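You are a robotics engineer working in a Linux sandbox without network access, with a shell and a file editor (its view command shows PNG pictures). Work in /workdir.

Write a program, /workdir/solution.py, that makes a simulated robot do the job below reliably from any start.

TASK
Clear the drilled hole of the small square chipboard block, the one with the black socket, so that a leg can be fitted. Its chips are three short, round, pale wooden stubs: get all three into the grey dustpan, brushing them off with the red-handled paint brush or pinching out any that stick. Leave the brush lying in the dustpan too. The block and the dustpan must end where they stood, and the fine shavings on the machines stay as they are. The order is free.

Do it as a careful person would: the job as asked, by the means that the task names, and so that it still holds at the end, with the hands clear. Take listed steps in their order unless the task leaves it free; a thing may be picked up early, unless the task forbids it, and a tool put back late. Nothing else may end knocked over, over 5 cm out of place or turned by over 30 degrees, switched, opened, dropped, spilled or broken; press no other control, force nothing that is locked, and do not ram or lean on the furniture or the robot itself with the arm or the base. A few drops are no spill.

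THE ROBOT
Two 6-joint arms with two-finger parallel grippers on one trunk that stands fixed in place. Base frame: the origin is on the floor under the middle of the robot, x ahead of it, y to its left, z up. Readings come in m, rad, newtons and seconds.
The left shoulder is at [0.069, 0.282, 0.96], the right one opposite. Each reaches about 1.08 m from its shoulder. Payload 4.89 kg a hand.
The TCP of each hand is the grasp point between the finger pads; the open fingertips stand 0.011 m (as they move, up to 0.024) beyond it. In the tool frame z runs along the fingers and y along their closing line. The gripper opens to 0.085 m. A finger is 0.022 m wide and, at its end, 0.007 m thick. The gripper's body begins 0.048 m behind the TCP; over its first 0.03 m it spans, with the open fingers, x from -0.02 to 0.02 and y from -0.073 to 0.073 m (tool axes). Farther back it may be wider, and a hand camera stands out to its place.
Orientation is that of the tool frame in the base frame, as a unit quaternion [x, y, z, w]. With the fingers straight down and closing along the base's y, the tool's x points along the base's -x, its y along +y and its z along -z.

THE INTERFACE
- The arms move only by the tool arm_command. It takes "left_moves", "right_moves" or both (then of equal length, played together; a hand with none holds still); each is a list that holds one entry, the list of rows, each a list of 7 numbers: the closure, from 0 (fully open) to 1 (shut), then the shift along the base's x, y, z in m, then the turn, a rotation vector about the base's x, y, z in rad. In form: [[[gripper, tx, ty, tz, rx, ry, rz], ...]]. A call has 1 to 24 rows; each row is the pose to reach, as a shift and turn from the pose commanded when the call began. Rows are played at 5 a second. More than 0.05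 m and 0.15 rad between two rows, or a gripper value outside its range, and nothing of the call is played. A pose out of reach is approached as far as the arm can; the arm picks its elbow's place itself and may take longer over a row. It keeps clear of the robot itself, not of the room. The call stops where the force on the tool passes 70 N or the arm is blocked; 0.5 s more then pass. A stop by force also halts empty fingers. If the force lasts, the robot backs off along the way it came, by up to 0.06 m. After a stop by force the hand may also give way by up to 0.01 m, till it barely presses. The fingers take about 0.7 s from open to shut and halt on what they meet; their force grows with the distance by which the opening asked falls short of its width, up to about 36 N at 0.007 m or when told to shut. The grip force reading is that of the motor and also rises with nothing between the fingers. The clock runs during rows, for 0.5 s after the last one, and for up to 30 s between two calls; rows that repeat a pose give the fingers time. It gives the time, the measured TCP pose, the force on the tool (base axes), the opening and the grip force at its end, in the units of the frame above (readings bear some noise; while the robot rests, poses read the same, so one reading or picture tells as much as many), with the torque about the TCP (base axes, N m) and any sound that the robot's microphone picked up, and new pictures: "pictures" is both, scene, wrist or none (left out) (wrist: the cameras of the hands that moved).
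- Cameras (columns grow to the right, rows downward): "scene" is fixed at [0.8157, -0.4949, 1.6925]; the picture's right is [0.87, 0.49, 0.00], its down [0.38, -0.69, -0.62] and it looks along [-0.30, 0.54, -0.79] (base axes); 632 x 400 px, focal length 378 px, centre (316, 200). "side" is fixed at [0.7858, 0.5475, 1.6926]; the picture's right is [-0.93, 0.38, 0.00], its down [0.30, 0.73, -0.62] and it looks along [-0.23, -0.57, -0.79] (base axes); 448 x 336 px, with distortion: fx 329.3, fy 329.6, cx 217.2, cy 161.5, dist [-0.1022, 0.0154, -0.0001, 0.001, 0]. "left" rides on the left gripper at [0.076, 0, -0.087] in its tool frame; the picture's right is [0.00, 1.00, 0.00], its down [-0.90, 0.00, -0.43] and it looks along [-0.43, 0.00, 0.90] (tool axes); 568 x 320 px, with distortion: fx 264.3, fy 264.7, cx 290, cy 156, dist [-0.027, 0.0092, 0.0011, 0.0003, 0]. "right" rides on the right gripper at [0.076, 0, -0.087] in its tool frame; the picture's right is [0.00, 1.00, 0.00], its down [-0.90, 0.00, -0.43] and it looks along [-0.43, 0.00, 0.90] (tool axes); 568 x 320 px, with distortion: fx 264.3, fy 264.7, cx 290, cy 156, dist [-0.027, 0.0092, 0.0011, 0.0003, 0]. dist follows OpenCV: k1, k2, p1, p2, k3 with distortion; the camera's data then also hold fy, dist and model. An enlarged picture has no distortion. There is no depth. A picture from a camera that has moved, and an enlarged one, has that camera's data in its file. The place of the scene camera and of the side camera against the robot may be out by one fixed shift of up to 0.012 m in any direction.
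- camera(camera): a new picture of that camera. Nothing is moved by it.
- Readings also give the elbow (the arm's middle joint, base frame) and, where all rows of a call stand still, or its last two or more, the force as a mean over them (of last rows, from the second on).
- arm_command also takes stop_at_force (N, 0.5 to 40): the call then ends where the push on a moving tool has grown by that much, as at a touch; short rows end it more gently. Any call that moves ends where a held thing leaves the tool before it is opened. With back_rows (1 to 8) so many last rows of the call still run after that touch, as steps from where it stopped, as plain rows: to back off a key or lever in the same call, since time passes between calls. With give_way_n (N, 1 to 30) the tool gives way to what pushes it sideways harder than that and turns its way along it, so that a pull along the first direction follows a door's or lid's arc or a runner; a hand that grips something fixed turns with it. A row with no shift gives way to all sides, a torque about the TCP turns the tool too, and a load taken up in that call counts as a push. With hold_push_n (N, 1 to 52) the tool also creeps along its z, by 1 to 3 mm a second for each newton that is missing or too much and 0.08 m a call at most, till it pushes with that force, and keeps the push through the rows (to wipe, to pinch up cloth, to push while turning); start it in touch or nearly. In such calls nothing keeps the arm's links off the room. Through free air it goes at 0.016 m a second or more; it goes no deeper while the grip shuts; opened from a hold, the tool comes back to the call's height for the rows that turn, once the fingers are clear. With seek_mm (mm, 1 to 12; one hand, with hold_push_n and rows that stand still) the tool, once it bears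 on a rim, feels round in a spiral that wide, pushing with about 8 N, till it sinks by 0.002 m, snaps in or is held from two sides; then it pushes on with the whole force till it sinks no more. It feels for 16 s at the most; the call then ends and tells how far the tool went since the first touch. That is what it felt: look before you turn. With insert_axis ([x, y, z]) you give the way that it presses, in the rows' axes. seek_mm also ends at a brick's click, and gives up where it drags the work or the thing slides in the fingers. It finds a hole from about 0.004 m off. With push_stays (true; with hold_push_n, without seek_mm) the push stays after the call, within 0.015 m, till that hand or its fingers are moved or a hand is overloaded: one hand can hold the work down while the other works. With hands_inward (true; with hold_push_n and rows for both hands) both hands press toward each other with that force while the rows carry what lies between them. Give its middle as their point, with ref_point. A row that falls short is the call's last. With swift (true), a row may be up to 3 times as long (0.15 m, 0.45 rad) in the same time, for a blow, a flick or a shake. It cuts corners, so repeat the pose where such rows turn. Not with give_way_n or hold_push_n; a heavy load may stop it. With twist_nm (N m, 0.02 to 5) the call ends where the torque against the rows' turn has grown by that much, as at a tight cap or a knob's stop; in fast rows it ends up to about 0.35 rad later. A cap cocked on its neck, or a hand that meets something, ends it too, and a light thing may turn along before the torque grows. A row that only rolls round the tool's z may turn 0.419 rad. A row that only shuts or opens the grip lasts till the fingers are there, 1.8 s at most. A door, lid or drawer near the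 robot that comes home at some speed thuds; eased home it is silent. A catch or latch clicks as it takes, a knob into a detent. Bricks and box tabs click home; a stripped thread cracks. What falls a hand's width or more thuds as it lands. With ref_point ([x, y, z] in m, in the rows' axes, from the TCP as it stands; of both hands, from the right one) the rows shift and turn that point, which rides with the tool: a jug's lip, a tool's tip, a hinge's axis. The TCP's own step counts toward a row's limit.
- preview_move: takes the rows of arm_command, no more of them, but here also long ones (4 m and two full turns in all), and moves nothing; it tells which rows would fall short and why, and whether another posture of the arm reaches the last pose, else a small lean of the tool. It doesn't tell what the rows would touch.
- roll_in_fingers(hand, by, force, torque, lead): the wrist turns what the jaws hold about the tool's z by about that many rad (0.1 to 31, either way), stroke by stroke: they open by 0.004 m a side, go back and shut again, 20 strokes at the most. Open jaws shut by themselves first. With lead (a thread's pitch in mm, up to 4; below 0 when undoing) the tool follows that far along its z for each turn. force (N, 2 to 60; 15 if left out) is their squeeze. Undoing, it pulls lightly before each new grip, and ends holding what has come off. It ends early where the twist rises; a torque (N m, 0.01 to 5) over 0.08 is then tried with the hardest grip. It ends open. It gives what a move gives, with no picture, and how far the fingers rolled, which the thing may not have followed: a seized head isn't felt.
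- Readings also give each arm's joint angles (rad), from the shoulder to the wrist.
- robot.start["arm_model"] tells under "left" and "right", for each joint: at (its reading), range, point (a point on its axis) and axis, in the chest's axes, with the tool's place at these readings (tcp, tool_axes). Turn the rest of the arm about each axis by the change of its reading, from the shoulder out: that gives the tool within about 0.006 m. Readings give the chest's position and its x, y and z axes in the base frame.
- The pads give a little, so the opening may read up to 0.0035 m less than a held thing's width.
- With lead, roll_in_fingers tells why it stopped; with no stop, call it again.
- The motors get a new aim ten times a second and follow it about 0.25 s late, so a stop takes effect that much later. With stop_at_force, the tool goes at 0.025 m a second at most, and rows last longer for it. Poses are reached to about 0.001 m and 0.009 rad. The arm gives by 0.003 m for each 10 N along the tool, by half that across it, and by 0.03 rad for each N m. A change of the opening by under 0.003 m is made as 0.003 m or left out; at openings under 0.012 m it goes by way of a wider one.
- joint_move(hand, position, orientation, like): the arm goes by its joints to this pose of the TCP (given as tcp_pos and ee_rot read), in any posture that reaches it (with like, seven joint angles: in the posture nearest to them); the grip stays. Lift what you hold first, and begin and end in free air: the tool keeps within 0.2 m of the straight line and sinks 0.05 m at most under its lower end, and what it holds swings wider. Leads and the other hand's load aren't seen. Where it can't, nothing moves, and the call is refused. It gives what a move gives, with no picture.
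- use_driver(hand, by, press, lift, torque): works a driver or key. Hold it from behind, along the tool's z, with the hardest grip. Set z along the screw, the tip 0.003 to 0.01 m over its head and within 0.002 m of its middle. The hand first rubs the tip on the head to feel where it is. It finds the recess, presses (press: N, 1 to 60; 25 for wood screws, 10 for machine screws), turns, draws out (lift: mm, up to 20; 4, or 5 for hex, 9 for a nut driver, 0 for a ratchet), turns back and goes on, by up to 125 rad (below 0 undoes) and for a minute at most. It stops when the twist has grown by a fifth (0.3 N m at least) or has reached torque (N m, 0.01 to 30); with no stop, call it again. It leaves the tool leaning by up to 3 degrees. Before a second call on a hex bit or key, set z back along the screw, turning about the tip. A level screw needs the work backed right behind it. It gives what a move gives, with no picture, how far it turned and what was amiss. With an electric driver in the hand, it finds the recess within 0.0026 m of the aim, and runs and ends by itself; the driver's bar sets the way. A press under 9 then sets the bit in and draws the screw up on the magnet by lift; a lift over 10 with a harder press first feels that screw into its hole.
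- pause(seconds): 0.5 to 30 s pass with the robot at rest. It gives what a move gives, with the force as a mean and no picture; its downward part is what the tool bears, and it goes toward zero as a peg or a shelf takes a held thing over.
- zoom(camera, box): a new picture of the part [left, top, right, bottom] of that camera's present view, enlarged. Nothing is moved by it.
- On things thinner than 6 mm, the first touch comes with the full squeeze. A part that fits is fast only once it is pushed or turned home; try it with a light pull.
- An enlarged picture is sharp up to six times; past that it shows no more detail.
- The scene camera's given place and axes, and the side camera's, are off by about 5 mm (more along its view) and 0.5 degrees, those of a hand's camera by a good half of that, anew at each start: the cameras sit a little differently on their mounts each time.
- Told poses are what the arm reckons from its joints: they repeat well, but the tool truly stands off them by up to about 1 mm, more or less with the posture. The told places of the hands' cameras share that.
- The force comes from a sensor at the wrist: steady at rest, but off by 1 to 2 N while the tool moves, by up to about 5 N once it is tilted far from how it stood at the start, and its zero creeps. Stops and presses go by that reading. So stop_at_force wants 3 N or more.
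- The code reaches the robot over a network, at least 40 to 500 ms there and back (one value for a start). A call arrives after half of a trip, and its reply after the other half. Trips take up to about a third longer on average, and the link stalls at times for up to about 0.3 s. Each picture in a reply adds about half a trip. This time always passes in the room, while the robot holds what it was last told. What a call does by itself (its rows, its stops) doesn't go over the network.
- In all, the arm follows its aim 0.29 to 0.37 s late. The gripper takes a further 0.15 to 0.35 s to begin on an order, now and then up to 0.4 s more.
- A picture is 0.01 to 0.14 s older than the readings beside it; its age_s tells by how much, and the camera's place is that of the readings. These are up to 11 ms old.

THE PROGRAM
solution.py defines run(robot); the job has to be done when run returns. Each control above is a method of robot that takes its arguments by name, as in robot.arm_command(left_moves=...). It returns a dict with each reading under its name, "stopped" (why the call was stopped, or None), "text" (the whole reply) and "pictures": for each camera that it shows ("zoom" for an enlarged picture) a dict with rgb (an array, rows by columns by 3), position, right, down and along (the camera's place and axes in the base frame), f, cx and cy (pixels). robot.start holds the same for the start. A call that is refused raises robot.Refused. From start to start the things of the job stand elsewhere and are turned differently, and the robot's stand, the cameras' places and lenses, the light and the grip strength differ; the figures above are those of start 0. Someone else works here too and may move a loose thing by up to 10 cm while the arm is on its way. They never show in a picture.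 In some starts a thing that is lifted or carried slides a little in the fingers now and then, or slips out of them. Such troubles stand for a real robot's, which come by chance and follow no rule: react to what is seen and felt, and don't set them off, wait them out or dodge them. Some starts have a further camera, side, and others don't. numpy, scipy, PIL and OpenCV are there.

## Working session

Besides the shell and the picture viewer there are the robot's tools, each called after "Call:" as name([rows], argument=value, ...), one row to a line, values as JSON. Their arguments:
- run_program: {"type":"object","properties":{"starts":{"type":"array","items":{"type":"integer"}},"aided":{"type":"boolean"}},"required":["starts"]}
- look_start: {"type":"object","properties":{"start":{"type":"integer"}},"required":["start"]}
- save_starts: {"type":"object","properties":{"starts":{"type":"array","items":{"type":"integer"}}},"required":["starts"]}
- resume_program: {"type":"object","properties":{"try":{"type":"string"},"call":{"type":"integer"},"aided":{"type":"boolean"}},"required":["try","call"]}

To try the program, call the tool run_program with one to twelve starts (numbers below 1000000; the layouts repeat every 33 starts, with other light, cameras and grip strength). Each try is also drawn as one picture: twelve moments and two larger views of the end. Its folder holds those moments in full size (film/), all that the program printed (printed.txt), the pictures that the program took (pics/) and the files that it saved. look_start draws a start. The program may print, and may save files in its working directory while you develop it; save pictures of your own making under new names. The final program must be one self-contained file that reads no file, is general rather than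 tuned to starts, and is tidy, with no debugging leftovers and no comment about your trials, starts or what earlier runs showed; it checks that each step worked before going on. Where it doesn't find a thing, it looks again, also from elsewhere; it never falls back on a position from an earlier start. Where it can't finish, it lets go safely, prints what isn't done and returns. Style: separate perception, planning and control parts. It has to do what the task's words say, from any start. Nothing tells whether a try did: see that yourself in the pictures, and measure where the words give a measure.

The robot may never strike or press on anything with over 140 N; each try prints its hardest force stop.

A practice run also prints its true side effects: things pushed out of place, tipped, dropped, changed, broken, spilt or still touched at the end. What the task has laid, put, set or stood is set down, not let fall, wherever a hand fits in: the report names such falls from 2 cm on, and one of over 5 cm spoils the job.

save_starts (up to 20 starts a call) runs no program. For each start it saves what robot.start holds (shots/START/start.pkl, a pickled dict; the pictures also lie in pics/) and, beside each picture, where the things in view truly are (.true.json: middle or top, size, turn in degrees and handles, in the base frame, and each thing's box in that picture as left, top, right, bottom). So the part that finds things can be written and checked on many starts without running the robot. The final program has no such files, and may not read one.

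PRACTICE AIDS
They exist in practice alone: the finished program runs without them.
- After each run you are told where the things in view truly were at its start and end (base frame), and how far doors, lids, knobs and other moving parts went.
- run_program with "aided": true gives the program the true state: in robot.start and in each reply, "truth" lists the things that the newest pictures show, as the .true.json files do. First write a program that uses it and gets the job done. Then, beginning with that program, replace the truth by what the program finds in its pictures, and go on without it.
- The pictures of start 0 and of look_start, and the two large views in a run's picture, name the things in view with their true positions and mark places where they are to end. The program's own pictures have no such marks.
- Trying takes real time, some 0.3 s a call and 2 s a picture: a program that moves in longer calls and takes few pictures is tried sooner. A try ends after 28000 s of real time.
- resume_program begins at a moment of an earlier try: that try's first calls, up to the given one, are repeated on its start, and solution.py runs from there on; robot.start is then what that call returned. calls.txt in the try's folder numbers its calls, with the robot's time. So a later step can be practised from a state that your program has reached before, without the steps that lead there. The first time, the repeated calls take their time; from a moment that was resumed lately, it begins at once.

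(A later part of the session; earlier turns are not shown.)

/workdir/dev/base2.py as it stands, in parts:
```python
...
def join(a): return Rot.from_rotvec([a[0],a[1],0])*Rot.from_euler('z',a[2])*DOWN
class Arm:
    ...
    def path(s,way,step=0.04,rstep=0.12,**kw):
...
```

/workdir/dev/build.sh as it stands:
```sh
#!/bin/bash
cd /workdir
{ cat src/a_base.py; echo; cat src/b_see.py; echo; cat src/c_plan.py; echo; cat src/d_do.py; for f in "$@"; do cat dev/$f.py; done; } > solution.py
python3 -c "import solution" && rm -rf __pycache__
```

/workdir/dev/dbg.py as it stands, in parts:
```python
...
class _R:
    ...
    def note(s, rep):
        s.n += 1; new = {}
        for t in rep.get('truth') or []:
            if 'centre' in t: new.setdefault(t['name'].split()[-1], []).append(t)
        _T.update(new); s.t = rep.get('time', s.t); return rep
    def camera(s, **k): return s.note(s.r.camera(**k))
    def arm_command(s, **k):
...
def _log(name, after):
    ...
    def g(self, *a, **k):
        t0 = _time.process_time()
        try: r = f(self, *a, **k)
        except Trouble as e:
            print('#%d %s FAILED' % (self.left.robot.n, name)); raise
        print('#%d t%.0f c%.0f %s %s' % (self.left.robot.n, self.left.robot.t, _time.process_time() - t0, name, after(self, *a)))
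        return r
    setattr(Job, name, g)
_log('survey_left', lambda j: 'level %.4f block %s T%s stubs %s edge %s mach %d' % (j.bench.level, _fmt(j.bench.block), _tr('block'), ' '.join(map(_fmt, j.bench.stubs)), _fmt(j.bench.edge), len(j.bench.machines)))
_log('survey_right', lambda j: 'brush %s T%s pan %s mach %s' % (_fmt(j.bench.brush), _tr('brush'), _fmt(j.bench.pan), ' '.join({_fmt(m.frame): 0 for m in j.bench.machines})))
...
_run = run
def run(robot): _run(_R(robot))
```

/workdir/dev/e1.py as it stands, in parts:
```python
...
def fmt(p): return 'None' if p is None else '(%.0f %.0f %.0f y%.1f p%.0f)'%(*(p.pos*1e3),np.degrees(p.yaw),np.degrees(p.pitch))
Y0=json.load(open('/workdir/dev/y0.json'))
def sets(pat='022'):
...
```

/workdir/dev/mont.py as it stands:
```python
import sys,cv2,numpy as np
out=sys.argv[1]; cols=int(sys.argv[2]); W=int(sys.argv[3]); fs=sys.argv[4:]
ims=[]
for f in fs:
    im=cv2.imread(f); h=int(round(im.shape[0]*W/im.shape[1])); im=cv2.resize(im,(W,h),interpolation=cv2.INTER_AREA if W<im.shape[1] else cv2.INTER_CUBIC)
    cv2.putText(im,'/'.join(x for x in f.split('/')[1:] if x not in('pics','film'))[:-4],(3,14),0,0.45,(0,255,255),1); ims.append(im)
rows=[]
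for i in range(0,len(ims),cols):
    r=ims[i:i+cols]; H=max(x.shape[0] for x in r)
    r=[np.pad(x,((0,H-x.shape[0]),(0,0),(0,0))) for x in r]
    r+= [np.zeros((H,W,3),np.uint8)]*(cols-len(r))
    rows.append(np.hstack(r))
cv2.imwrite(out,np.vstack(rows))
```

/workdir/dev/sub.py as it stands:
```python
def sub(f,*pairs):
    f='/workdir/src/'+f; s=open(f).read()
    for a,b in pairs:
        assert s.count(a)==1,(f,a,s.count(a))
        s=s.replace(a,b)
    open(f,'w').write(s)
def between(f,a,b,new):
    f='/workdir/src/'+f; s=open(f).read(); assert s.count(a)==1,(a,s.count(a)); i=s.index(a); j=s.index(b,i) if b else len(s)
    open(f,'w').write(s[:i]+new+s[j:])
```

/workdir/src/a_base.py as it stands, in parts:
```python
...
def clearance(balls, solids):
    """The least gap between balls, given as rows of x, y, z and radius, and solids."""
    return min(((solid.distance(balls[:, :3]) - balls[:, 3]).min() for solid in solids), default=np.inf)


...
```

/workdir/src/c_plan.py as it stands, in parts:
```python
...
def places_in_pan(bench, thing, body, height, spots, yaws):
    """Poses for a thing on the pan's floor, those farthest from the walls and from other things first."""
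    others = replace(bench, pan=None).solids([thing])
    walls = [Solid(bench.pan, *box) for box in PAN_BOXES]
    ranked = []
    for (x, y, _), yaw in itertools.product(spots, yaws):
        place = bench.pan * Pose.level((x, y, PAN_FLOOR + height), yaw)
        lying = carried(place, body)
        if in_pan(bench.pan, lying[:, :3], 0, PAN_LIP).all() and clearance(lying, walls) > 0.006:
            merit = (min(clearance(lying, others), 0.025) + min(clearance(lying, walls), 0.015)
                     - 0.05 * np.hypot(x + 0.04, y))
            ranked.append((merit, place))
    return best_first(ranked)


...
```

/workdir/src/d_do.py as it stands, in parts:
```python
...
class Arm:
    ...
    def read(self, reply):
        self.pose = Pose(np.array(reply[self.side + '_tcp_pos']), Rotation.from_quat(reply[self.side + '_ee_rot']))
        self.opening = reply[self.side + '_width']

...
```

View /workdir/runs/023_start24/film.png

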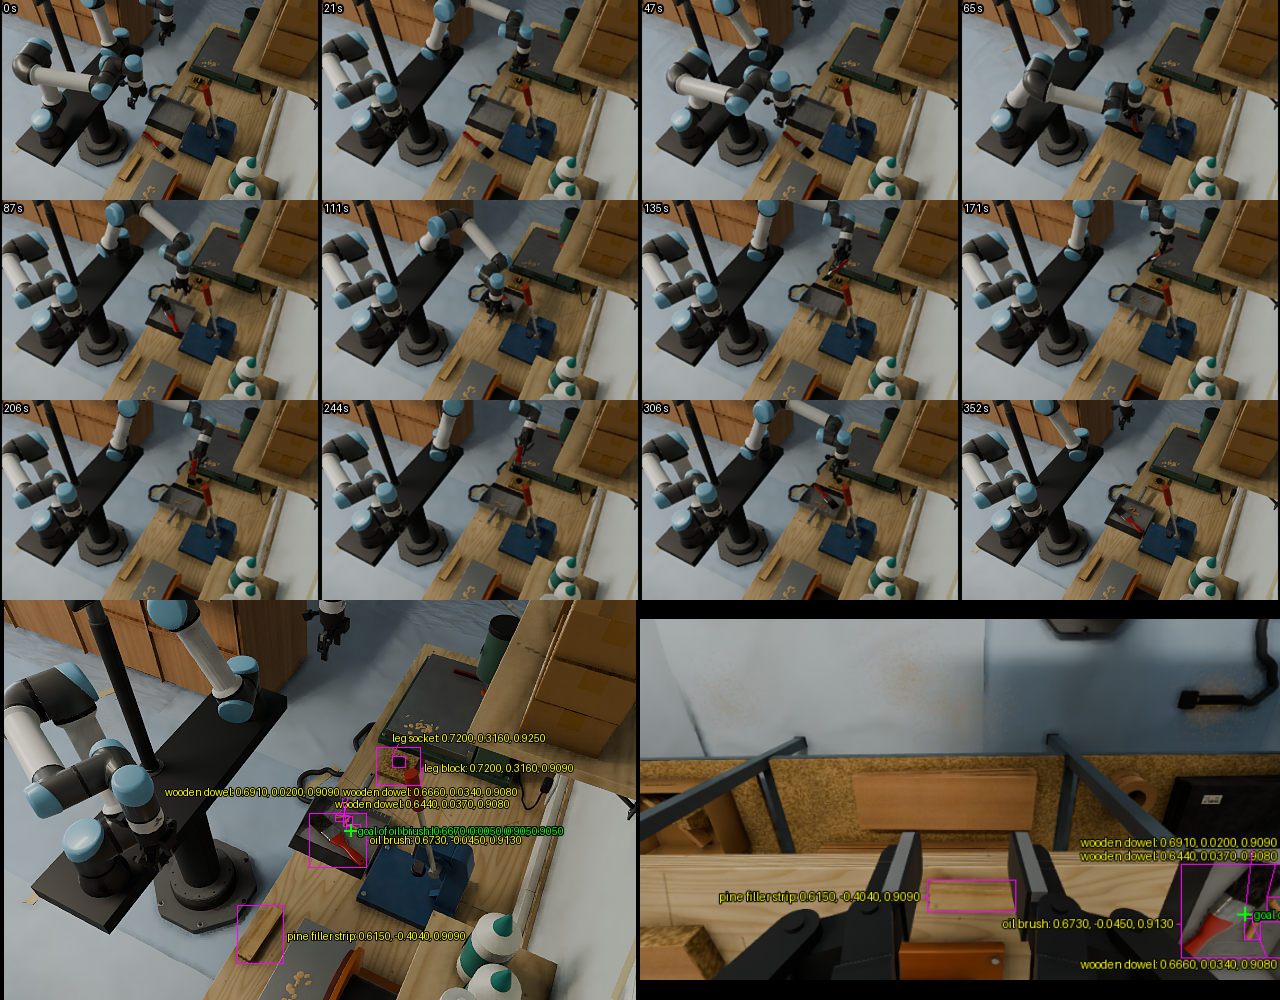

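```bash
cd /workdir; head -14 runs/023_start24/printed.txt | cut -c1-250
```

```text
#14 t27 c9 survey_left level 0.8998 block (720 315 900 y-0 p-0) T(720 316 909 y-90 t0) stubs (719 315 939 y90 p-0) (719 274 923 y90 p-0) (678 316 923 y90 p-0) edge (567 348 900 y-0 p-0) mach 5
#21 t42 c2 survey_right brush (678 -219 900 y-17 p-0) T(680 -219 908 y-17 t0) pan (669 47 900 y90 p-0) mach (611 394 900 y-0 p-0) (802 -98 900 y-0 p-0) (722 -525 900 y-0 p-0)
   shown 0.79 of 0.83
#26 t53 c0 take right at [-35.   0.  26.] open 0.046 w 0.0217 got 0.0240
#32 t65 c0 put (675 -23 905 y135 p-0)
#38 t80 c1 locate_brush (671 -26 912 y134 p5) T(673 -23 913 y136 t2)
#40 t82 c0 locate_pan (669 44 900 y89 p-0) T(670 44 932 y-90 t0)
   shown 0.65 of 0.41
#45 t93 c0 take left at [72.  0. 45.] open 0.055 w 0.0216 got 0.0220
#53 t118 c0 locate_pan (684 78 900 y-90 p-0) T(685 78 932 y89 t0)
   shown 0.72 of 0.87
#58 t128 c0 take left at [-48.  -0.  26.] open 0.048 w 0.0217 got 0.0240
#66 t146 c0 make_stroke face 90 [-1. 75. 37.] -> [  -1. -202.   37.] v0.72
#70 t152 c2 locate_stubs (678 314 923 y90 p-0) (719 270 923 y90 p-0) (704 135 910 y57 p-0)
```

```bash
cd /workdir; python3 - <<'E'
import sys; sys.path.insert(0,'/workdir/dev')
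from sub import *
sub('c_plan.py',("merit = (min(clearance(lying, others), 0.025) + min(clearance(lying, walls), 0.015)\n                     - 0.05 * np.hypot(x + 0.04, y))",
"merit = (min(clearance(lying, others), 0.014) + min(clearance(lying, walls), 0.014)\n                     - 0.1 * np.hypot(x + 0.04, y))"))
s=open('dev/dbg.py').read()
s=s.replace("_T = {}\n","""import pickle as _pickle, builtins as _b
_T = {}; _LOG = []; _ST = []
def print(*a):
    t = ' '.join(map(str, a)); _LOG.append(t)
    if t[:1] not in '# ': _b.print(t)
def _pl(p): return None if p is None else (p.pos.copy(), p.rot.as_quat())
def _state(j, name):
    b = j.bench
    _ST.append(dict(n=j.left.robot.n, name=name, level=b.level, edge=_pl(b.edge), block=_pl(b.block), pan=_pl(b.pan), brush=_pl(b.brush), stubs=[_pl(s) for s in b.stubs],
        machines=[(_pl(m.frame), m.low, m.high) for m in b.machines], left=_pl(j.left.pose), right=_pl(j.right.pose), mounts=(j.left.mount, j.right.mount), truth=dict(_T)))
""")
s=s.replace("            print('#%d %s FAILED' % (self.left.robot.n, name)); raise","            print('#%d %s FAILED %s' % (self.left.robot.n, name, e)); _state(self, name + ' FAILED'); raise")
s=s.replace("        return r\n    setattr","        _state(self, name)\n        return r\n    setattr")
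s=s.replace("def run(robot): _run(_R(robot))","""_log('pinch', lambda j: '')
def run(robot):
    r = _R(robot)
    try: _run(r)
    finally:
        open('log.txt', 'w').write('\\n'.join(_LOG) + '\\n')
        _pickle.dump(dict(states=_ST, start={k: v for k, v in robot.start.items() if k != 'pictures'}), open('states.pkl', 'wb'))""")
s=s.replace("def camera(s, **k): return s.note(s.r.camera(**k))","def camera(s, **k): return s.note(s.r.camera(**k))")
s=s.replace("_log('survey_left', lambda j: 'level","_log('survey_left', lambda j: str(np.round(j.left.mount * 1e3, 1)) + 'level")
open('dev/dbg.py','w').write(s)
E
dev/build.sh dbg
```

```text
(no output)
```

Call:
run_program(starts=[0,2,4,5,13,17], aided=true)

```text
start 0: the program ran to its end; ended at 659 s after 288 calls; force stops 0; side effects: legblock was pushed out of place; picture: runs/024_start0/film.png
truly, at the start (base frame, m): wooden dowel middle [0.72, 0.314, 0.939], turned -90.0 degrees; dustpan top [0.67, 0.004, 0.905], turned -90.0 degrees; wooden dowel middle [0.72, 0.274, 0.923], turned -90.0 degrees; wooden dowel middle [0.68, 0.314, 0.923], turned -90.0 degrees; oil brush middle [0.677, -0.247, 0.908], turned 3.0 degrees; leg socket middle [0.72, 0.314, 0.925], slid to 0.0 (shut 0.0, open 0.012); leg block middle [0.72, 0.314, 0.909], turned -90.0 degrees; dustpan middle [0.67, 0.042, 0.932], turned -90.0 degrees
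truly, at the end (base frame, m): wooden dowel middle [0.696, 0.023, 0.909], turned 90.0 degrees; dustpan top [0.669, 0.005, 0.905], turned -91.0 degrees; wooden dowel middle [0.755, -0.031, 0.936], turned 6.0 degrees; wooden dowel middle [0.719, 0.013, 0.909], turned 85.0 degrees; oil brush middle [0.676, -0.045, 0.914], turned 129.0 degrees; pine filler strip middle [0.615, -0.406, 0.909], turned -93.0 degrees
truly, parts that move: leg socket slides from 0 (shut) to 12 (open) mm: 0 at the start, 0 to 0 on the way, 0 at the end; hinge borer lever turns from 0 (shut) to 45 (open) degrees: -0 at the start, -0 to -0 on the way, -0 at the end; hinge borer switch turns from 0 (shut) to 50 (open) degrees: -0 at the start, -0 to -0 on the way, -0 at the end; hinge borer head slides from 0 (shut) to 75 (open) mm: -0 at the start, -0 to -0 on the way, -0 at the end; cup bit turns from 0 (shut) to 360 (open) degrees: 0 at the start, 0 to 0 on the way, 0 at the end; sanding disc turns from 0 (shut) to 360 (open) degrees: 0 at the start, 0 to 0 on the way, 0 at the end; arbor press lever turns from 0 (shut) to 70 (open) degrees: -0 at the start, -0 to -0 on the way, -0 at the end; arbor press ram slides from 0 (shut) to 68 (open) mm: -0 at the start, -0 to -0 on the way, -0 at the end
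Looking again: the left hand lost what it held.
Looking again: the jaws did not shut on the thing as meant.
Looking again: the jaws did not shut on the thing as meant.
Looking again: the jaws did not shut on the thing as meant.
Looking again: the jaws did not shut on the thing as meant.
Looking again: the jaws did not shut on the thing as meant.
Looking again: the jaws did not shut on the thing as meant.
Looking again: the jaws did not shut on the thing as meant.
Looking again: the thing is not where it was seen.
A stage was cut short: the dustpan was not found.
Not done: only 1 of 3 stubs are seen in the dustpan.

start 2: the program ran to its end; ended at 573 s after 283 calls; force stops 0; side effects: oil brush tipped; legblock was pushed out of place; dustpan was pushed out of place; picture: runs/024_start2/film.png
truly, at the start (base frame, m): wooden dowel middle [0.82, 0.247, 0.939], turned -90.0 degrees; dustpan top [0.77, -0.063, 0.905], turned -90.0 degrees; wooden dowel middle [0.82, 0.207, 0.923], turned -90.0 degrees; wooden dowel middle [0.78, 0.247, 0.923], turned -90.0 degrees; oil brush middle [1.006, -0.272, 0.908], turned 165.0 degrees; leg socket middle [0.82, 0.247, 0.925], slid to 0.0 (shut 0.0, open 0.012); leg block middle [0.82, 0.247, 0.909], turned -90.0 degrees; dustpan middle [0.77, -0.025, 0.932], turned -90.0 degrees; pine filler strip middle [0.715, -0.473, 0.909], turned -93.0 degrees
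truly, at the end (base frame, m): wooden dowel middle [0.824, 0.021, 0.908], turned -83.0 degrees; dustpan top [0.759, 0.051, 0.905], turned 89.0 degrees; wooden dowel middle [0.757, 0.018, 0.908], turned -91.0 degrees; wooden dowel middle [0.806, 0.022, 0.908], turned -58.0 degrees; oil brush middle [0.758, 0.071, 0.912], turned 37.0 degrees; pine filler strip middle [0.715, -0.473, 0.909], turned -93.0 degrees
truly, parts that move: leg socket slides from 0 (shut) to 12 (open) mm: 0 at the start, 0 to 0 on the way, -0 at the end; hinge borer switch turns from 0 (shut) to 50 (open) degrees: -0 at the start, -0 to -0 on the way, -0 at the end; arbor press ram slides from 0 (shut) to 68 (open) mm: -0 at the start, -0 to -0 on the way, -0 at the end; cup bit turns from 0 (shut) to 360 (open) degrees: 0 at the start, 0 to 0 on the way, 0 at the end; arbor press lever turns from 0 (shut) to 70 (open) degrees: -0 at the start, -0 to -0 on the way, -0 at the end; sanding disc turns from 0 (shut) to 360 (open) degrees: 0 at the start, 0 to 0 on the way, 0 at the end; disc sander switch turns from 0 (shut) to 50 (open) degrees: -0 at the start, -0 to -0 on the way, -0 at the end; hinge borer head slides from 0 (shut) to 75 (open) mm: -0 at the start, -0 to -0 on the way, -0 at the end
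Looking again: the brush has shifted in the fingers.
Looking again: the jaws did not shut on the thing as meant.
Looking again: the jaws did not shut on the thing as meant.
Looking again: the jaws did not shut on the thing as meant.
Looking again: the jaws did not shut on the thing as meant.
Looking again: the jaws did not shut on the thing as meant.
Looking again: the left hand lost what it held.
Looking again: there is no room to slide the dustpan.
A stage was cut short: the dustpan was not found.
Not done: the dustpan is not back in its place; the block has been moved.

start 4: the program ran to its end; ended at 256 s after 104 calls; force stops 0; side effects: legblock was pushed out of place; picture: runs/024_start4/film.png
truly, at the start (base frame, m): wooden dowel middle [0.77, 0.226, 0.939], turned -90.0 degrees; dustpan top [0.72, -0.084, 0.905], turned -90.0 degrees; wooden dowel middle [0.77, 0.186, 0.923], turned -90.0 degrees; wooden dowel middle [0.73, 0.226, 0.923], turned -90.0 degrees; oil brush middle [0.869, -0.316, 0.908], turned 176.0 degrees; leg socket middle [0.77, 0.226, 0.925], slid to 0.0 (shut 0.0, open 0.012); leg block middle [0.77, 0.226, 0.909], turned -90.0 degrees; dustpan middle [0.72, -0.046, 0.932], turned -90.0 degrees
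truly, at the end (base frame, m): wooden dowel middle [0.718, -0.053, 0.908], turned -89.0 degrees; dustpan top [0.72, -0.086, 0.905], turned -89.0 degrees; wooden dowel middle [0.718, -0.051, 0.918], turned -90.0 degrees; wooden dowel middle [0.669, -0.069, 0.909], turned 1.0 degrees; oil brush middle [0.717, -0.114, 0.912], turned -140.0 degrees; pine filler strip middle [0.665, -0.494, 0.909], turned -93.0 degrees
truly, parts that move: leg socket slides from 0 (shut) to 12 (open) mm: 0 at the start, 0 to 0 on the way, -0 at the end; hinge borer switch turns from 0 (shut) to 50 (open) degrees: -0 at the start, -0 to -0 on the way, -0 at the end; arbor press ram slides from 0 (shut) to 68 (open) mm: -0 at the start, -0 to -0 on the way, -0 at the end; cup bit turns from 0 (shut) to 360 (open) degrees: 0 at the start, 0 to 0 on the way, 0 at the end; arbor press lever turns from 0 (shut) to 70 (open) degrees: -0 at the start, -0 to -0 on the way, -0 at the end; sanding disc turns from 0 (shut) to 360 (open) degrees: 0 at the start, 0 to 0 on the way, 0 at the end; disc sander switch turns from 0 (shut) to 50 (open) degrees: -0 at the start, -0 to -0 on the way, -0 at the end
Looking again: the thing is not where it was seen.
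A stage was cut short: the right hand did not get where it was sent.
Not done: the block has been moved.

start 5: the program ran to its end; ended at 593 s after 304 calls; force stops 0; side effects: oil brush tipped; legblock was pushed out of place; oil brush was dropped, not set down; picture: runs/024_start5/film.png
truly, at the start (base frame, m): wooden dowel middle [0.82, 0.32, 0.939], turned -90.0 degrees; dustpan top [0.77, 0.01, 0.905], turned -90.0 degrees; wooden dowel middle [0.82, 0.28, 0.923], turned -90.0 degrees; wooden dowel middle [0.78, 0.32, 0.923], turned -90.0 degrees; oil brush middle [0.865, -0.269, 0.908], turned -164.0 degrees; leg socket middle [0.82, 0.32, 0.925], slid to 0.0 (shut 0.0, open 0.012); leg block middle [0.82, 0.32, 0.909], turned -90.0 degrees; dustpan middle [0.77, 0.048, 0.932], turned -90.0 degrees
truly, at the end (base frame, m): wooden dowel middle [0.822, 0.062, 0.908], turned 110.0 degrees; dustpan top [0.769, 0.01, 0.905], turned -91.0 degrees; wooden dowel middle [0.771, 0.067, 0.908], turned 110.0 degrees; wooden dowel middle [0.804, -0.044, 0.943], turned 93.0 degrees; oil brush middle [0.784, 0.004, 0.912], turned -43.0 degrees
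truly, parts that move: leg socket slides from 0 (shut) to 12 (open) mm: 0 at the start, 0 to 0 on the way, 0 at the end; hinge borer switch turns from 0 (shut) to 50 (open) degrees: -0 at the start, -0 to -0 on the way, -0 at the end; cup bit turns from 0 (shut) to 360 (open) degrees: 0 at the start, 0 to 0 on the way, 0 at the end; arbor press ram slides from 0 (shut) to 68 (open) mm: -0 at the start, -0 to -0 on the way, -0 at the end; hinge borer head slides from 0 (shut) to 75 (open) mm: -0 at the start, -0 to -0 on the way, -0 at the end; sanding disc turns from 0 (shut) to 360 (open) degrees: 0 at the start, 0 to 0 on the way, 0 at the end; arbor press lever turns from 0 (shut) to 70 (open) degrees: -0 at the start, -0 to -0 on the way, -0 at the end; disc sander switch turns from 0 (shut) to 50 (open) degrees: -0 at the start, -0 to -0 on the way, -0 at the end
Looking again: the left hand lost what it held.
Looking again: the thing is not where it was seen.
Looking again: the jaws did not shut on the thing as meant.
Looking again: the thing is not where it was seen.
Looking again: the jaws did not shut on the thing as meant.
Looking again: the thing is not where it was seen.
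Looking again: the jaws did not shut on the thing as meant.
Looking again: the thing is not where it was seen.
Looking again: the thing is not where it was seen.
Looking again: the thing is not where it was seen.
A stage was cut short: the dustpan was not found.
The stubs and the brush lie in the dustpan.

start 13: the program crashed; ended at 299 s after 143 calls; force stops 0; side effects: oil brush tipped; dustpan was pushed out of place; picture: runs/024_start13/film.png
truly, at the start (base frame, m): wooden dowel middle [0.82, 0.316, 0.939], turned -90.0 degrees; dustpan top [0.77, 0.017, 0.905], turned -98.0 degrees; wooden dowel middle [0.82, 0.276, 0.923], turned -90.0 degrees; wooden dowel middle [0.78, 0.316, 0.923], turned -90.0 degrees; oil brush middle [0.963, -0.261, 0.908], turned 172.0 degrees; leg socket middle [0.82, 0.316, 0.925], slid to 0.0 (shut 0.0, open 0.012); leg block middle [0.82, 0.316, 0.909], turned -90.0 degrees
truly, at the end (base frame, m): wooden dowel middle [0.816, 0.283, 0.923], turned -62.0 degrees; dustpan top [0.76, 0.119, 0.905], turned 90.0 degrees; wooden dowel middle [0.84, 0.279, 0.923], turned -77.0 degrees; wooden dowel middle [0.798, 0.315, 0.923], turned -108.0 degrees; oil brush middle [0.735, 0.243, 0.925], turned 88.0 degrees; disc sander switch middle [0.877, -0.53, 0.964], turned to -0.0 degrees (shut 0.0, open 50.0); sanding disc middle [0.98, -0.47, 1.06], turned to 0.0 degrees (shut 0.0, open 360.0); pine filler strip middle [0.715, -0.404, 0.909], turned -93.0 degrees; worktop end piece middle [0.83, -0.95, 0.919], turned -88.0 degrees
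truly, parts that move: leg socket slides from 0 (shut) to 12 (open) mm: 0 at the start, 0 to 0 on the way, 0 at the end; hinge borer switch turns from 0 (shut) to 50 (open) degrees: -0 at the start, -0 to -0 on the way, -0 at the end; cup bit turns from 0 (shut) to 360 (open) degrees: 0 at the start, 0 to 0 on the way, 0 at the end; arbor press ram slides from 0 (shut) to 68 (open) mm: -0 at the start, -0 to -0 on the way, -0 at the end; hinge borer head slides from 0 (shut) to 75 (open) mm: -0 at the start, -0 to -0 on the way, -0 at the end; sanding disc turns from 0 (shut) to 360 (open) degrees: 0 at the start, 0 to 0 on the way, 0 at the end; arbor press lever turns from 0 (shut) to 70 (open) degrees: -0 at the start, -0 to -0 on the way, -0 at the end; disc sander switch turns from 0 (shut) to 50 (open) degrees: -0 at the start, -0 to -0 on the way, -0 at the end
Looking again: the thing is not where it was seen.
Looking again: the thing is not where it was seen.
Looking again: the left hand lost what it held.
Looking again: the left hand lost what it held.
A stage was cut short: the brush was not found.
Traceback (most recent call last):
  File "solution.py", line 1507, in run
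    try: _run(r)
         ~~~~^^^
  File "solution.py", line 1439, in run
    stage()
    ~~~~~^^
  File "solution.py", line 1408, in gather
    self.until(bench.brush_in_pan, lambda: self.move_brush(brush_places(bench)),
    ~~~~~~~~~~^^^^^^^^^^^^^^^^^^^^^^^^^^^^^^^^^^^^^^^^^^^^^^^^^^^^^^^^^^^^^^^^^^
  File "solution.py", line 1384, in until
    step()
    ~~~~^^
  File "solution.py", line 1408, in <lambda>
    self.until(bench.brush_in_pan, lambda: self.move_brush(brush_places(bench)),
                                           ~~~~~~~~~~~~~~~^^^^^^^^^^^^^^^^^^^^^
  File "solution.py", line 1289, in move_brush
    grasps = carrying_grasps(bench)
  File "solution.py", line 837, in carrying_grasps
    room = finger_room(bench, bench.brush, grasp.on(bench.brush), grasp.opening)
                                           ~~~~~~~~^^^^^^^^^^^^^
  File "solution.py", line 655, in on
    return thing * self.tool.shifted((0, self.aside, 0))
           ~~~~~~^~~~~~~~~~~~~~~~~~~~~~~~~~~~~~~~~~~~~~~
TypeError: unsupported operand type(s) for *: 'NoneType' and 'Pose'

start 17: the program ran to its end; ended at 236 s after 104 calls; force stops 0; side effects: legblock was pushed out of place; picture: runs/024_start17/film.png
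truly, at the start (base frame, m): wooden dowel middle [0.77, 0.35, 0.939], turned -90.0 degrees; dustpan top [0.72, 0.04, 0.905], turned -90.0 degrees; wooden dowel middle [0.77, 0.31, 0.923], turned -90.0 degrees; wooden dowel middle [0.73, 0.35, 0.923], turned -90.0 degrees; oil brush middle [0.885, -0.263, 0.908], turned 2.0 degrees; dustpan middle [0.72, 0.078, 0.932], turned -90.0 degrees; pine filler strip middle [0.665, -0.37, 0.909], turned -93.0 degrees; leg socket middle [0.77, 0.35, 0.925], slid to 0.0 (shut 0.0, open 0.012); leg block middle [0.77, 0.35, 0.909], turned -90.0 degrees; arbor press ram middle [0.98, -0.05, 1.102], slid to -0.0 (shut 0.0, open 0.068); arbor press lever middle [0.961, -0.104, 1.315], turned to -0.0 degrees (shut 0.0, open 70.0)
truly, at the end (base frame, m): wooden dowel middle [0.697, 0.055, 0.909], turned -89.0 degrees; dustpan top [0.719, 0.038, 0.905], turned -89.0 degrees; wooden dowel middle [0.648, -0.002, 0.909], turned 180.0 degrees; wooden dowel middle [0.673, 0.04, 0.909], turned -89.0 degrees; oil brush middle [0.722, 0.0, 0.913], turned 41.0 degrees; pine filler strip middle [0.665, -0.37, 0.909], turned -93.0 degrees; leg socket middle [0.763, 0.292, 0.952], slid to -0.0 (shut 0.0, open 0.012)
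truly, parts that move: leg socket slides from 0 (shut) to 12 (open) mm: 0 at the start, 0 to 0 on the way, -0 at the end; arbor press ram slides from 0 (shut) to 68 (open) mm: -0 at the start, -0 to -0 on the way, -0 at the end; arbor press lever turns from 0 (shut) to 70 (open) degrees: -0 at the start, -0 to -0 on the way, -0 at the end; hinge borer switch turns from 0 (shut) to 50 (open) degrees: -0 at the start, -0 to -0 on the way, -0 at the end; hinge borer lever turns from 0 (shut) to 45 (open) degrees: -0 at the start, -0 to -0 on the way, -0 at the end; cup bit turns from 0 (shut) to 360 (open) degrees: 0 at the start, 0 to 0 on the way, 0 at the end; hinge borer head slides from 0 (shut) to 75 (open) mm: -0 at the start, -0 to -0 on the way, -0 at the end; sanding disc turns from 0 (shut) to 360 (open) degrees: 0 at the start, 0 to 0 on the way, 0 at the end
Looking again: the thing is not where it was seen.
A stage was cut short: the right hand did not get where it was sent.
Not done: the block has been moved.
```

```bash
cd /workdir; cut -c1-210 runs/024_start17/log.txt; tail -32 runs/024_start17/calls.txt | tr '\n' ';' | cut -c1-1500
```

```text
#14 t33 c10 survey_left [ 0.2 -2.  -0.8 -1.4  1.7  0.7]level 0.9009 block (772 349 901 y180 p-0) T(770 350 909 y-90 t0) stubs (770 349 940 y90 p-0) (770 308 924 y90 p-0) (730 349 924 y90 p-0) edge (622 372 901 
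#21 t50 c2 survey_right brush (883 -264 901 y2 p-0) T(885 -263 908 y2 t0) pan (722 76 901 y90 p-0) mach (666 444 901 y-1 p-0) (851 -52 901 y-1 p-0) (772 -470 901 y-1 p-0)
   shown 0.48 of 0.67
#24 take FAILED the thing is not where it was seen
Looking again: the thing is not where it was seen.
#27 locate_brush FAILED the right hand did not get where it was sent
A stage was cut short: the right hand did not get where it was sent.
#31 t81 c0 take right at [-88.  -0.  26.] open 0.053 w 0.0294 got 0.0308
#36 t91 c0 put (722 -1 906 y40 p-0)
#42 t105 c1 locate_brush (722 -0 906 y41 p-0) T(722 1 913 y41 t2)
#46 t111 c2 locate_stubs (770 349 940 y91 p-0) (730 349 924 y90 p-0) (770 308 924 y91 p-0)
        T(770 350 939 y-90 t0) (770 310 923 y-90 t0) (730 350 923 y-90 t0)
   shown 0.81 of 0.98
#55 t132 c0 take left at [ 0.  0. 20.] open 0.026 w 0.0100 got 0.0095
#60 t143 c0 put (697 56 911 y90 p-0)
#60 t143 c2 pinch 
#65 t152 c2 locate_stubs (696 57 911 y90 p-0) (730 350 924 y90 p-0) (770 308 924 y91 p-0)
        T(697 57 909 y-90 t0) (770 310 923 y-90 t0) (730 350 923 y-90 t0)
   shown 0.98 of 1.00
#74 t172 c0 take left at [ 0.  0. 19.] open 0.052 w 0.0400 got 0.0399
#79 t183 c0 put (672 42 911 y90 p-0)
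#79 t183 c2 pinch 
#84 t190 c2 locate_stubs (673 41 911 y90 p-0) (696 55 911 y90 p-0) (770 308 924 y91 p-0)
        T(697 57 909 y-90 t0) (770 310 923 y-90 t0) (673 42 909 y-90 t0)
   shown 0.90 of 0.87
#93 t211 c0 take left at [-8.  0. 20.] open 0.026 w 0.0100 got 0.0099
#98 t223 c0 put (647 -3 911 y-0 p-0)
#98 t223 c2 pinch 
#103 t230 c2 locate_stubs (648 -3 911 y-1 p-0) (696 54 911 y90 p-0) (672 39 911 y91 p-0)
        T(697 55 909 y-89 t0) (648 -2 909 y180 t0) (673 40 909 y-89 t0)
Not done: the block has been moved.
73 169.8 s arm_command;74 172.2 s arm_command;75 173.4 s arm_command;76 177.0 s arm_command;77 179.9 s arm_command;78 181.6 s arm_command;79 182.9 s arm_command;80 184.6 s arm_command;81 186.2 s arm_command;82 186.6 s camera;83 189.5 s arm_command;84 189.8 s camera;85 194.8 s arm_command;86 195.2 s camera;87 198.4 s arm_command;88 198.7 s camera;89 202.5 s arm_command;90 205.8 s arm_command;91 206.2 s camera;92 209.1 s arm_command;93 210.9 s arm_command;94 212.4 s arm_command;95 217.0 s arm_command;96 219.9 s arm_command;97 221.5 s arm_command;98 222.8 s arm_command;99 225.0 s arm_command;100 226.9 s arm_command;101 227.2 s camera;102 230.0 s arm_command;103 230.3 s camera;104 236.1 s arm_command;
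```

View /workdir/runs/024_start17/film.png

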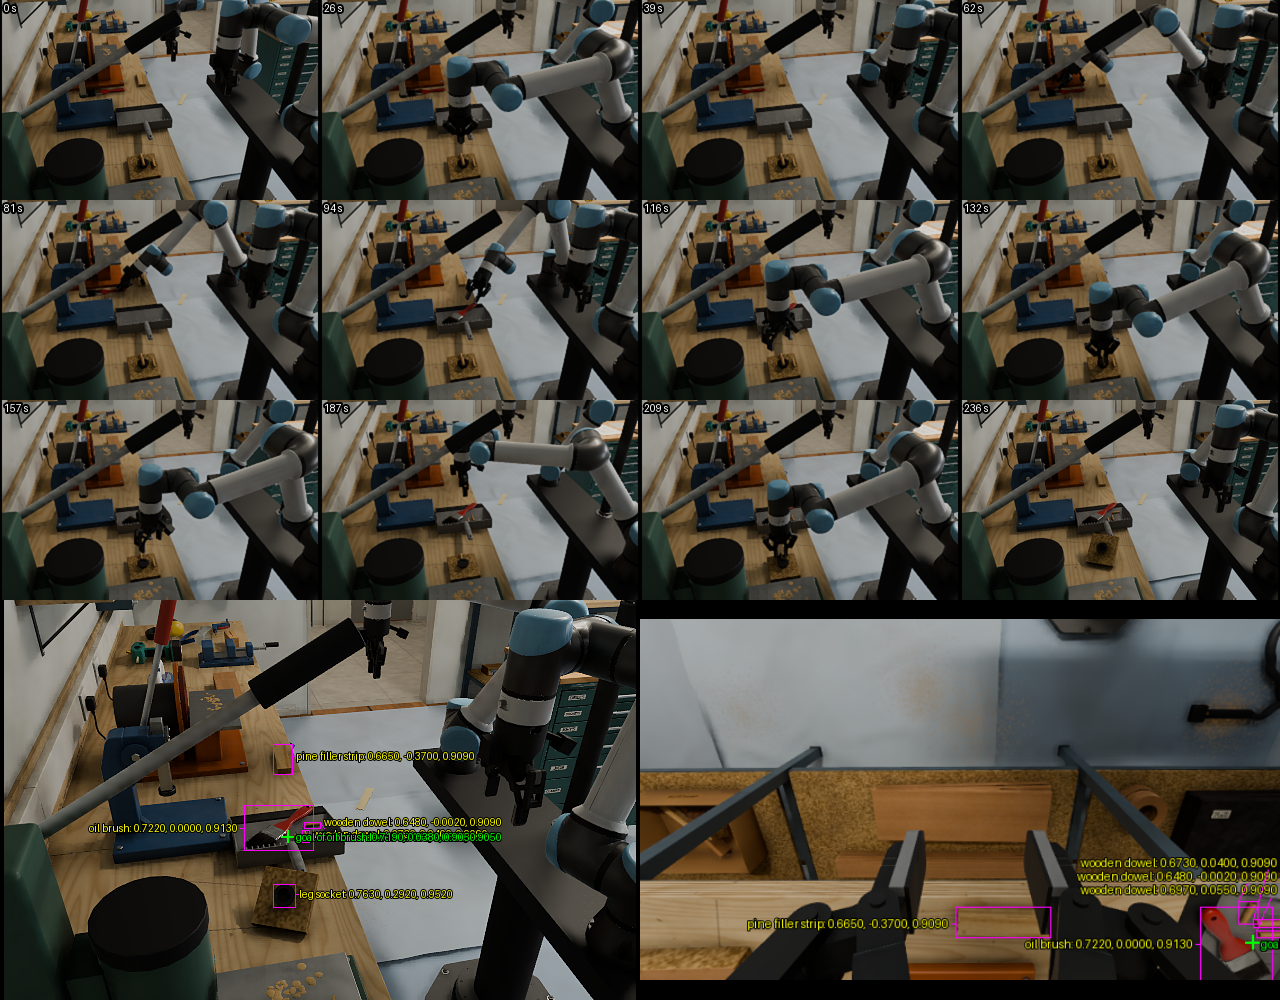

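```bash
cd /workdir; ls runs/024_start17/pics | grep png | tr '\n' ' '; ls runs/024_start17/film; F=$(ls runs/024_start17/pics/*_left.png | tail -9); python3 dev/mont.py /tmp/m.png 3 568 $F;  cut -c1-150 runs/024_start4/log.txt | tail -22
```

```text
000_left.png 000_right.png 000_scene.png 000_side.png 002_left.png 005_left.png 007_left.png 010_left.png 012_left.png 022_right.png 025_right.png 027_right.png 031_right.png 054_left.png 056_left.png 059_left.png 061_left.png 064_left.png 066_left.png 070_left.png 083_left.png 085_left.png 088_left.png 090_left.png 094_left.png 105_left.png 108_left.png 110_left.png 113_left.png 116_left.png 128_left.png 130_left.png 00_0s.png
01_26s.png
02_39s.png
03_62s.png
04_81s.png
05_94s.png
06_116s.png
07_132s.png
08_157s.png
09_187s.png
10_209s.png
11_236s.png
#42 t113 c1 locate_brush (716 -112 905 y-140 p-0) T(717 -112 912 y-140 t3)
#46 t119 c2 locate_stubs (770 226 939 y90 p-0) (729 226 923 y90 p-0) (770 185 923 y92 p-0)
        T(770 226 939 y-90 t0) (770 186 923 y-90 t0) (730 226 923 y-90 t0)
   shown 0.79 of 0.95
#55 t143 c0 take left at [ 0.  0. 20.] open 0.026 w 0.0100 got 0.0095
#60 t154 c0 put (718 -51 910 y90 p-0)
#60 t154 c2 pinch 
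#65 t164 c2 locate_stubs (728 226 923 y90 p-0) (769 185 923 y90 p-0) (718 -52 910 y90 p-0)
        T(719 -52 908 y-90 t0) (770 186 923 y-90 t0) (730 226 923 y-90 t0)
   shown 0.85 of 1.00
#74 t185 c0 take left at [ 0.  0. 19.] open 0.052 w 0.0400 got 0.0400
#79 t198 c0 put (668 -66 910 y-180 p-0)
#79 t198 c2 pinch 
#84 t207 c2 locate_stubs (668 -66 910 y-0 p-0) (769 185 923 y91 p-0) (718 -52 910 y90 p-0)
        T(719 -52 908 y-90 t0) (770 186 923 y-90 t0) (669 -66 909 y0 t0)
   shown 0.63 of 0.92
#93 t230 c0 take left at [ 0.  0. 20.] open 0.026 w 0.0100 got 0.0095
#98 t240 c0 put (718 -51 910 y90 p-0)
#98 t240 c2 pinch 
#103 t249 c2 locate_stubs (668 -69 910 y1 p-0) (717 -55 910 y92 p-0) (669 -69 910 y2 p-0)
        T(718 -53 908 y-89 t0) (718 -51 918 y-90 t0) (669 -69 909 y1 t0)
Not done: the block has been moved.
```

View /tmp/m.png

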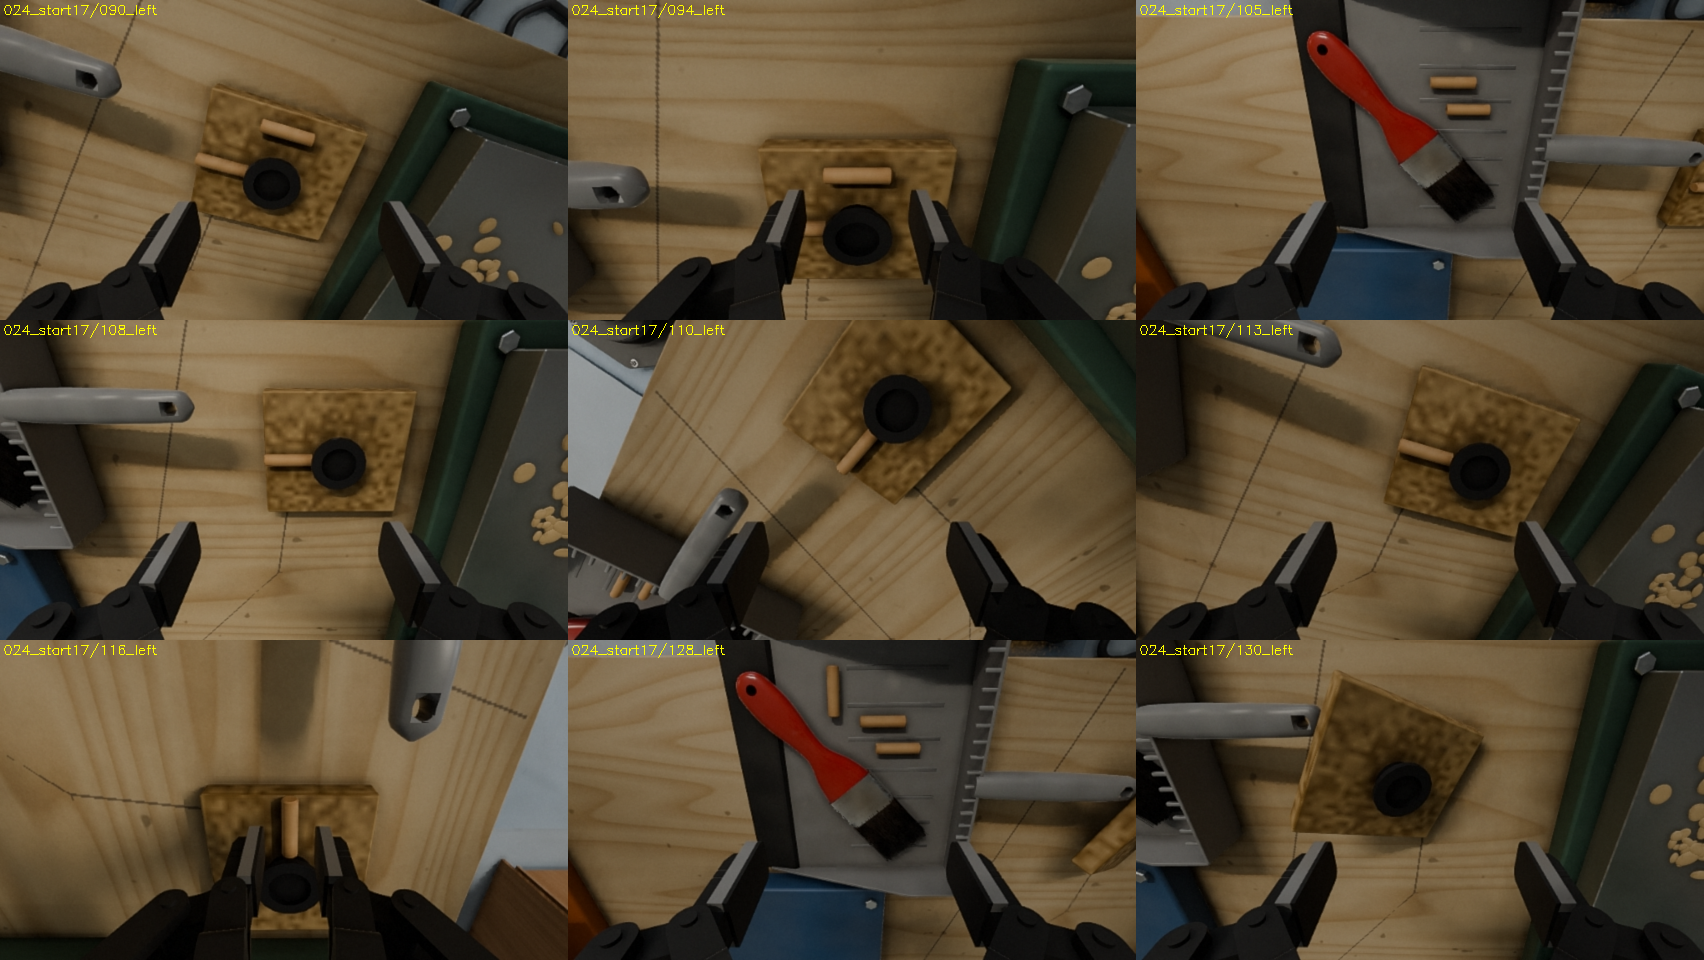

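```bash
cd /workdir; for s in 13 2; do echo == $s; cut -c1-170 runs/024_start$s/log.txt | tail -n +3 | grep -v '^Looking' | head -52; done
```

```text
== 13
   shown -0.18 of 0.66
#25 take FAILED the thing is not where it was seen
#31 t66 c1 locate_brush (1060 -263 901 y171 p-0) T(1056 -262 908 y171 t0)
   shown 0.10 of 1.00
#34 take FAILED the thing is not where it was seen
#40 t83 c1 locate_brush (1060 -263 901 y171 p-0) T(1056 -262 908 y171 t0)
#44 t96 c0 take right at [86.  0. 24.] open 0.074 w 0.0504 got 0.0500
#50 t110 c0 put (766 -9 906 y-148 p-0)
#56 t123 c1 locate_brush (761 -11 906 y-147 p-0) T(761 -11 913 y-148 t4)
   shown 0.96 of 0.80
#61 t135 c0 take left at [-35.  -0.  26.] open 0.046 w 0.0217 got 0.0245
#66 t145 c0 put (770 -14 906 y127 p-0)
#71 t153 c1 locate_brush (768 -17 911 y126 p5) T(770 -14 913 y127 t2)
#73 t155 c0 locate_pan (774 56 901 y82 p-0) T(775 55 932 y-98 t0)
   shown 0.75 of 0.42
#78 t166 c0 take left at [72.  0. 45.] open 0.055 w 0.0216 got 0.0216
#86 t189 c0 locate_pan (759 79 901 y-90 p-0) T(760 81 932 y90 t0)
   shown 0.77 of 0.87
#91 t200 c0 take left at [-48.  -0.  26.] open 0.048 w 0.0217 got 0.0245
   STOP 96 stopped in row 3 (left hand): the held thing left the tool; the commanded pose is now the measured one
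#96 make_stroke FAILED the left hand lost what it held
#101 t224 c1 locate_brush (739 229 915 y85 p-2) T(741 234 917 y84 t24)
#105 t227 c2 locate_stubs (840 278 924 y103 p-0) (815 282 924 y119 p-0) (795 314 924 y76 p-0)
        T(816 283 923 y-62 t46) (840 279 923 y-77 t180) (798 315 923 y-108 t134)
   shown 0.80 of 0.86
#110 t239 c0 take left at [-48.  -0.  26.] open 0.048 w 0.0217 got 0.0180
   STOP 112 stopped in row 5 (left hand): the held thing left the tool; the commanded pose is now the measured one
#112 make_stroke FAILED the left hand lost what it held
#143 locate_brush FAILED the brush was not found
A stage was cut short: the brush was not found.
== 2
   shown 0.79 of 0.75
#27 t61 c0 take right at [41.  0. 25.] open 0.062 w 0.0496 got 0.0511
#32 t70 c0 put (774 -94 905 y135 p-0)
#38 t84 c1 locate_brush (774 -98 907 y134 p5) T(775 -95 913 y136 t2)
#40 t86 c0 locate_pan (770 -24 900 y90 p-0) T(770 -25 932 y-90 t0)
   shown 0.71 of 0.40
#45 t98 c0 take left at [72.  0. 45.] open 0.055 w 0.0216 got 0.0217
#53 t123 c0 locate_pan (757 12 900 y-91 p-0) T(758 13 932 y89 t0)
   shown 0.73 of 0.86
#58 t134 c0 take left at [-48.  -0.  26.] open 0.048 w 0.0217 got 0.0243
#66 t153 c0 make_stroke face 89 [-1. 74. 37.] -> [  -5. -202.   37.] v0.72
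#70 t158 c2 locate_stubs (821 117 910 y93 p-0) (818 204 923 y91 p-0) (779 247 923 y90 p-0)
        T(822 117 909 y-87 t134) (820 207 923 y-90 t0) (780 247 923 y-90 t0)
#76 t175 c0 make_stroke face 89 [-49.  74.  21.] -> [ -53. -201.   21.] v0.72
#80 t181 c3 locate_stubs (781 70 910 y76 p-0) (821 117 910 y93 p-0) (818 203 923 y91 p-0)
        T(822 117 909 y-87 t134) (820 207 923 y-90 t0) (784 70 909 y-103 t46)
#82 make_stroke FAILED the brush has shifted in the fingers
   STOP 83 stopped in row 5 (left hand): the held thing left the tool; the commanded pose is now the measured one
#83 put FAILED the left hand lost what it held
#88 t202 c1 locate_brush (949 122 900 y158 p-0) T(946 126 914 y160 t21)
#92 t206 c3 locate_stubs (782 69 910 y77 p-0) (821 117 910 y93 p-0) (819 206 923 y91 p-0)
        T(823 117 909 y-87 t134) (820 207 923 y-90 t0) (784 69 909 y-103 t46)
   shown 0.61 of 0.82
#97 t218 c0 take left at [-26.   0.  28.] open 0.046 w 0.0217 got 0.0239
#103 t232 c0 put (753 82 905 y-46 p-0)
#108 t240 c1 locate_brush (752 78 918 y-46 p-0) T(756 79 920 y-47 t4)
#112 t244 c2 locate_stubs (821 117 910 y93 p-0) (819 206 923 y90 p-0) (822 116 910 y93 p-0)
        T(823 117 909 y-87 t134) (820 207 923 y-90 t0) (784 69 909 y-103 t44)
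   shown 0.61 of 0.87
#118 take FAILED the jaws did not shut on the thing as meant
#124 t269 c1 locate_brush (757 81 919 y-47 p0) T(761 82 920 y-47 t4)
#128 t273 c2 locate_stubs (821 117 910 y93 p-0) (818 206 923 y89 p-0) (820 116 910 y94 p-0)
        T(823 117 909 y-87 t134) (820 207 923 y-90 t0) (789 73 909 y-103 t44)
   shown 0.61 of 0.87
#134 take FAILED the jaws did not shut on the thing as meant
#140 t298 c1 locate_brush (755 79 919 y-49 p-0) T(759 80 920 y-49 t6)
#144 t302 c2 locate_stubs (821 117 910 y93 p-0) (819 206 923 y89 p-0) (822 118 910 y94 p-0)
        T(823 117 909 y-87 t134) (820 207 923 y-90 t0) (790 72 909 y-104 t43)
   shown 0.60 of 0.86
#150 take FAILED the jaws did not shut on the thing as meant
#156 t326 c1 locate_brush (750 73 920 y-52 p1) T(754 73 917 y-52 t17)
#160 t330 c2 locate_stubs (821 116 910 y93 p-0) (819 206 923 y90 p-0) (822 116 910 y93 p-0)
        T(823 117 909 y-87 t134) (820 207 923 y-90 t0) (792 74 909 y-98 t45)
   shown 0.56 of 0.86
#166 take FAILED the jaws did not shut on the thing as meant
#172 t354 c1 locate_brush (744 68 918 y-48 p0) T(748 69 916 y-48 t15)
#176 t358 c3 locate_stubs (821 117 910 y93 p-0) (819 206 923 y90 p-0) (788 85 919 y49 p52)
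        T(823 117 909 y-87 t134) (820 207 923 y-90 t0) (792 74 909 y-98 t41)
   shown 0.62 of 0.87
#182 take FAILED the jaws did not shut on the thing as meant
#188 t382 c1 locate_brush (744 66 905 y-42 p-0) T(745 66 912 y-44 t1)
#192 t386 c3 locate_stubs (819 206 923 y90 p-0) (805 82 910 y116 p-0) (821 116 910 y93 p-0)
```

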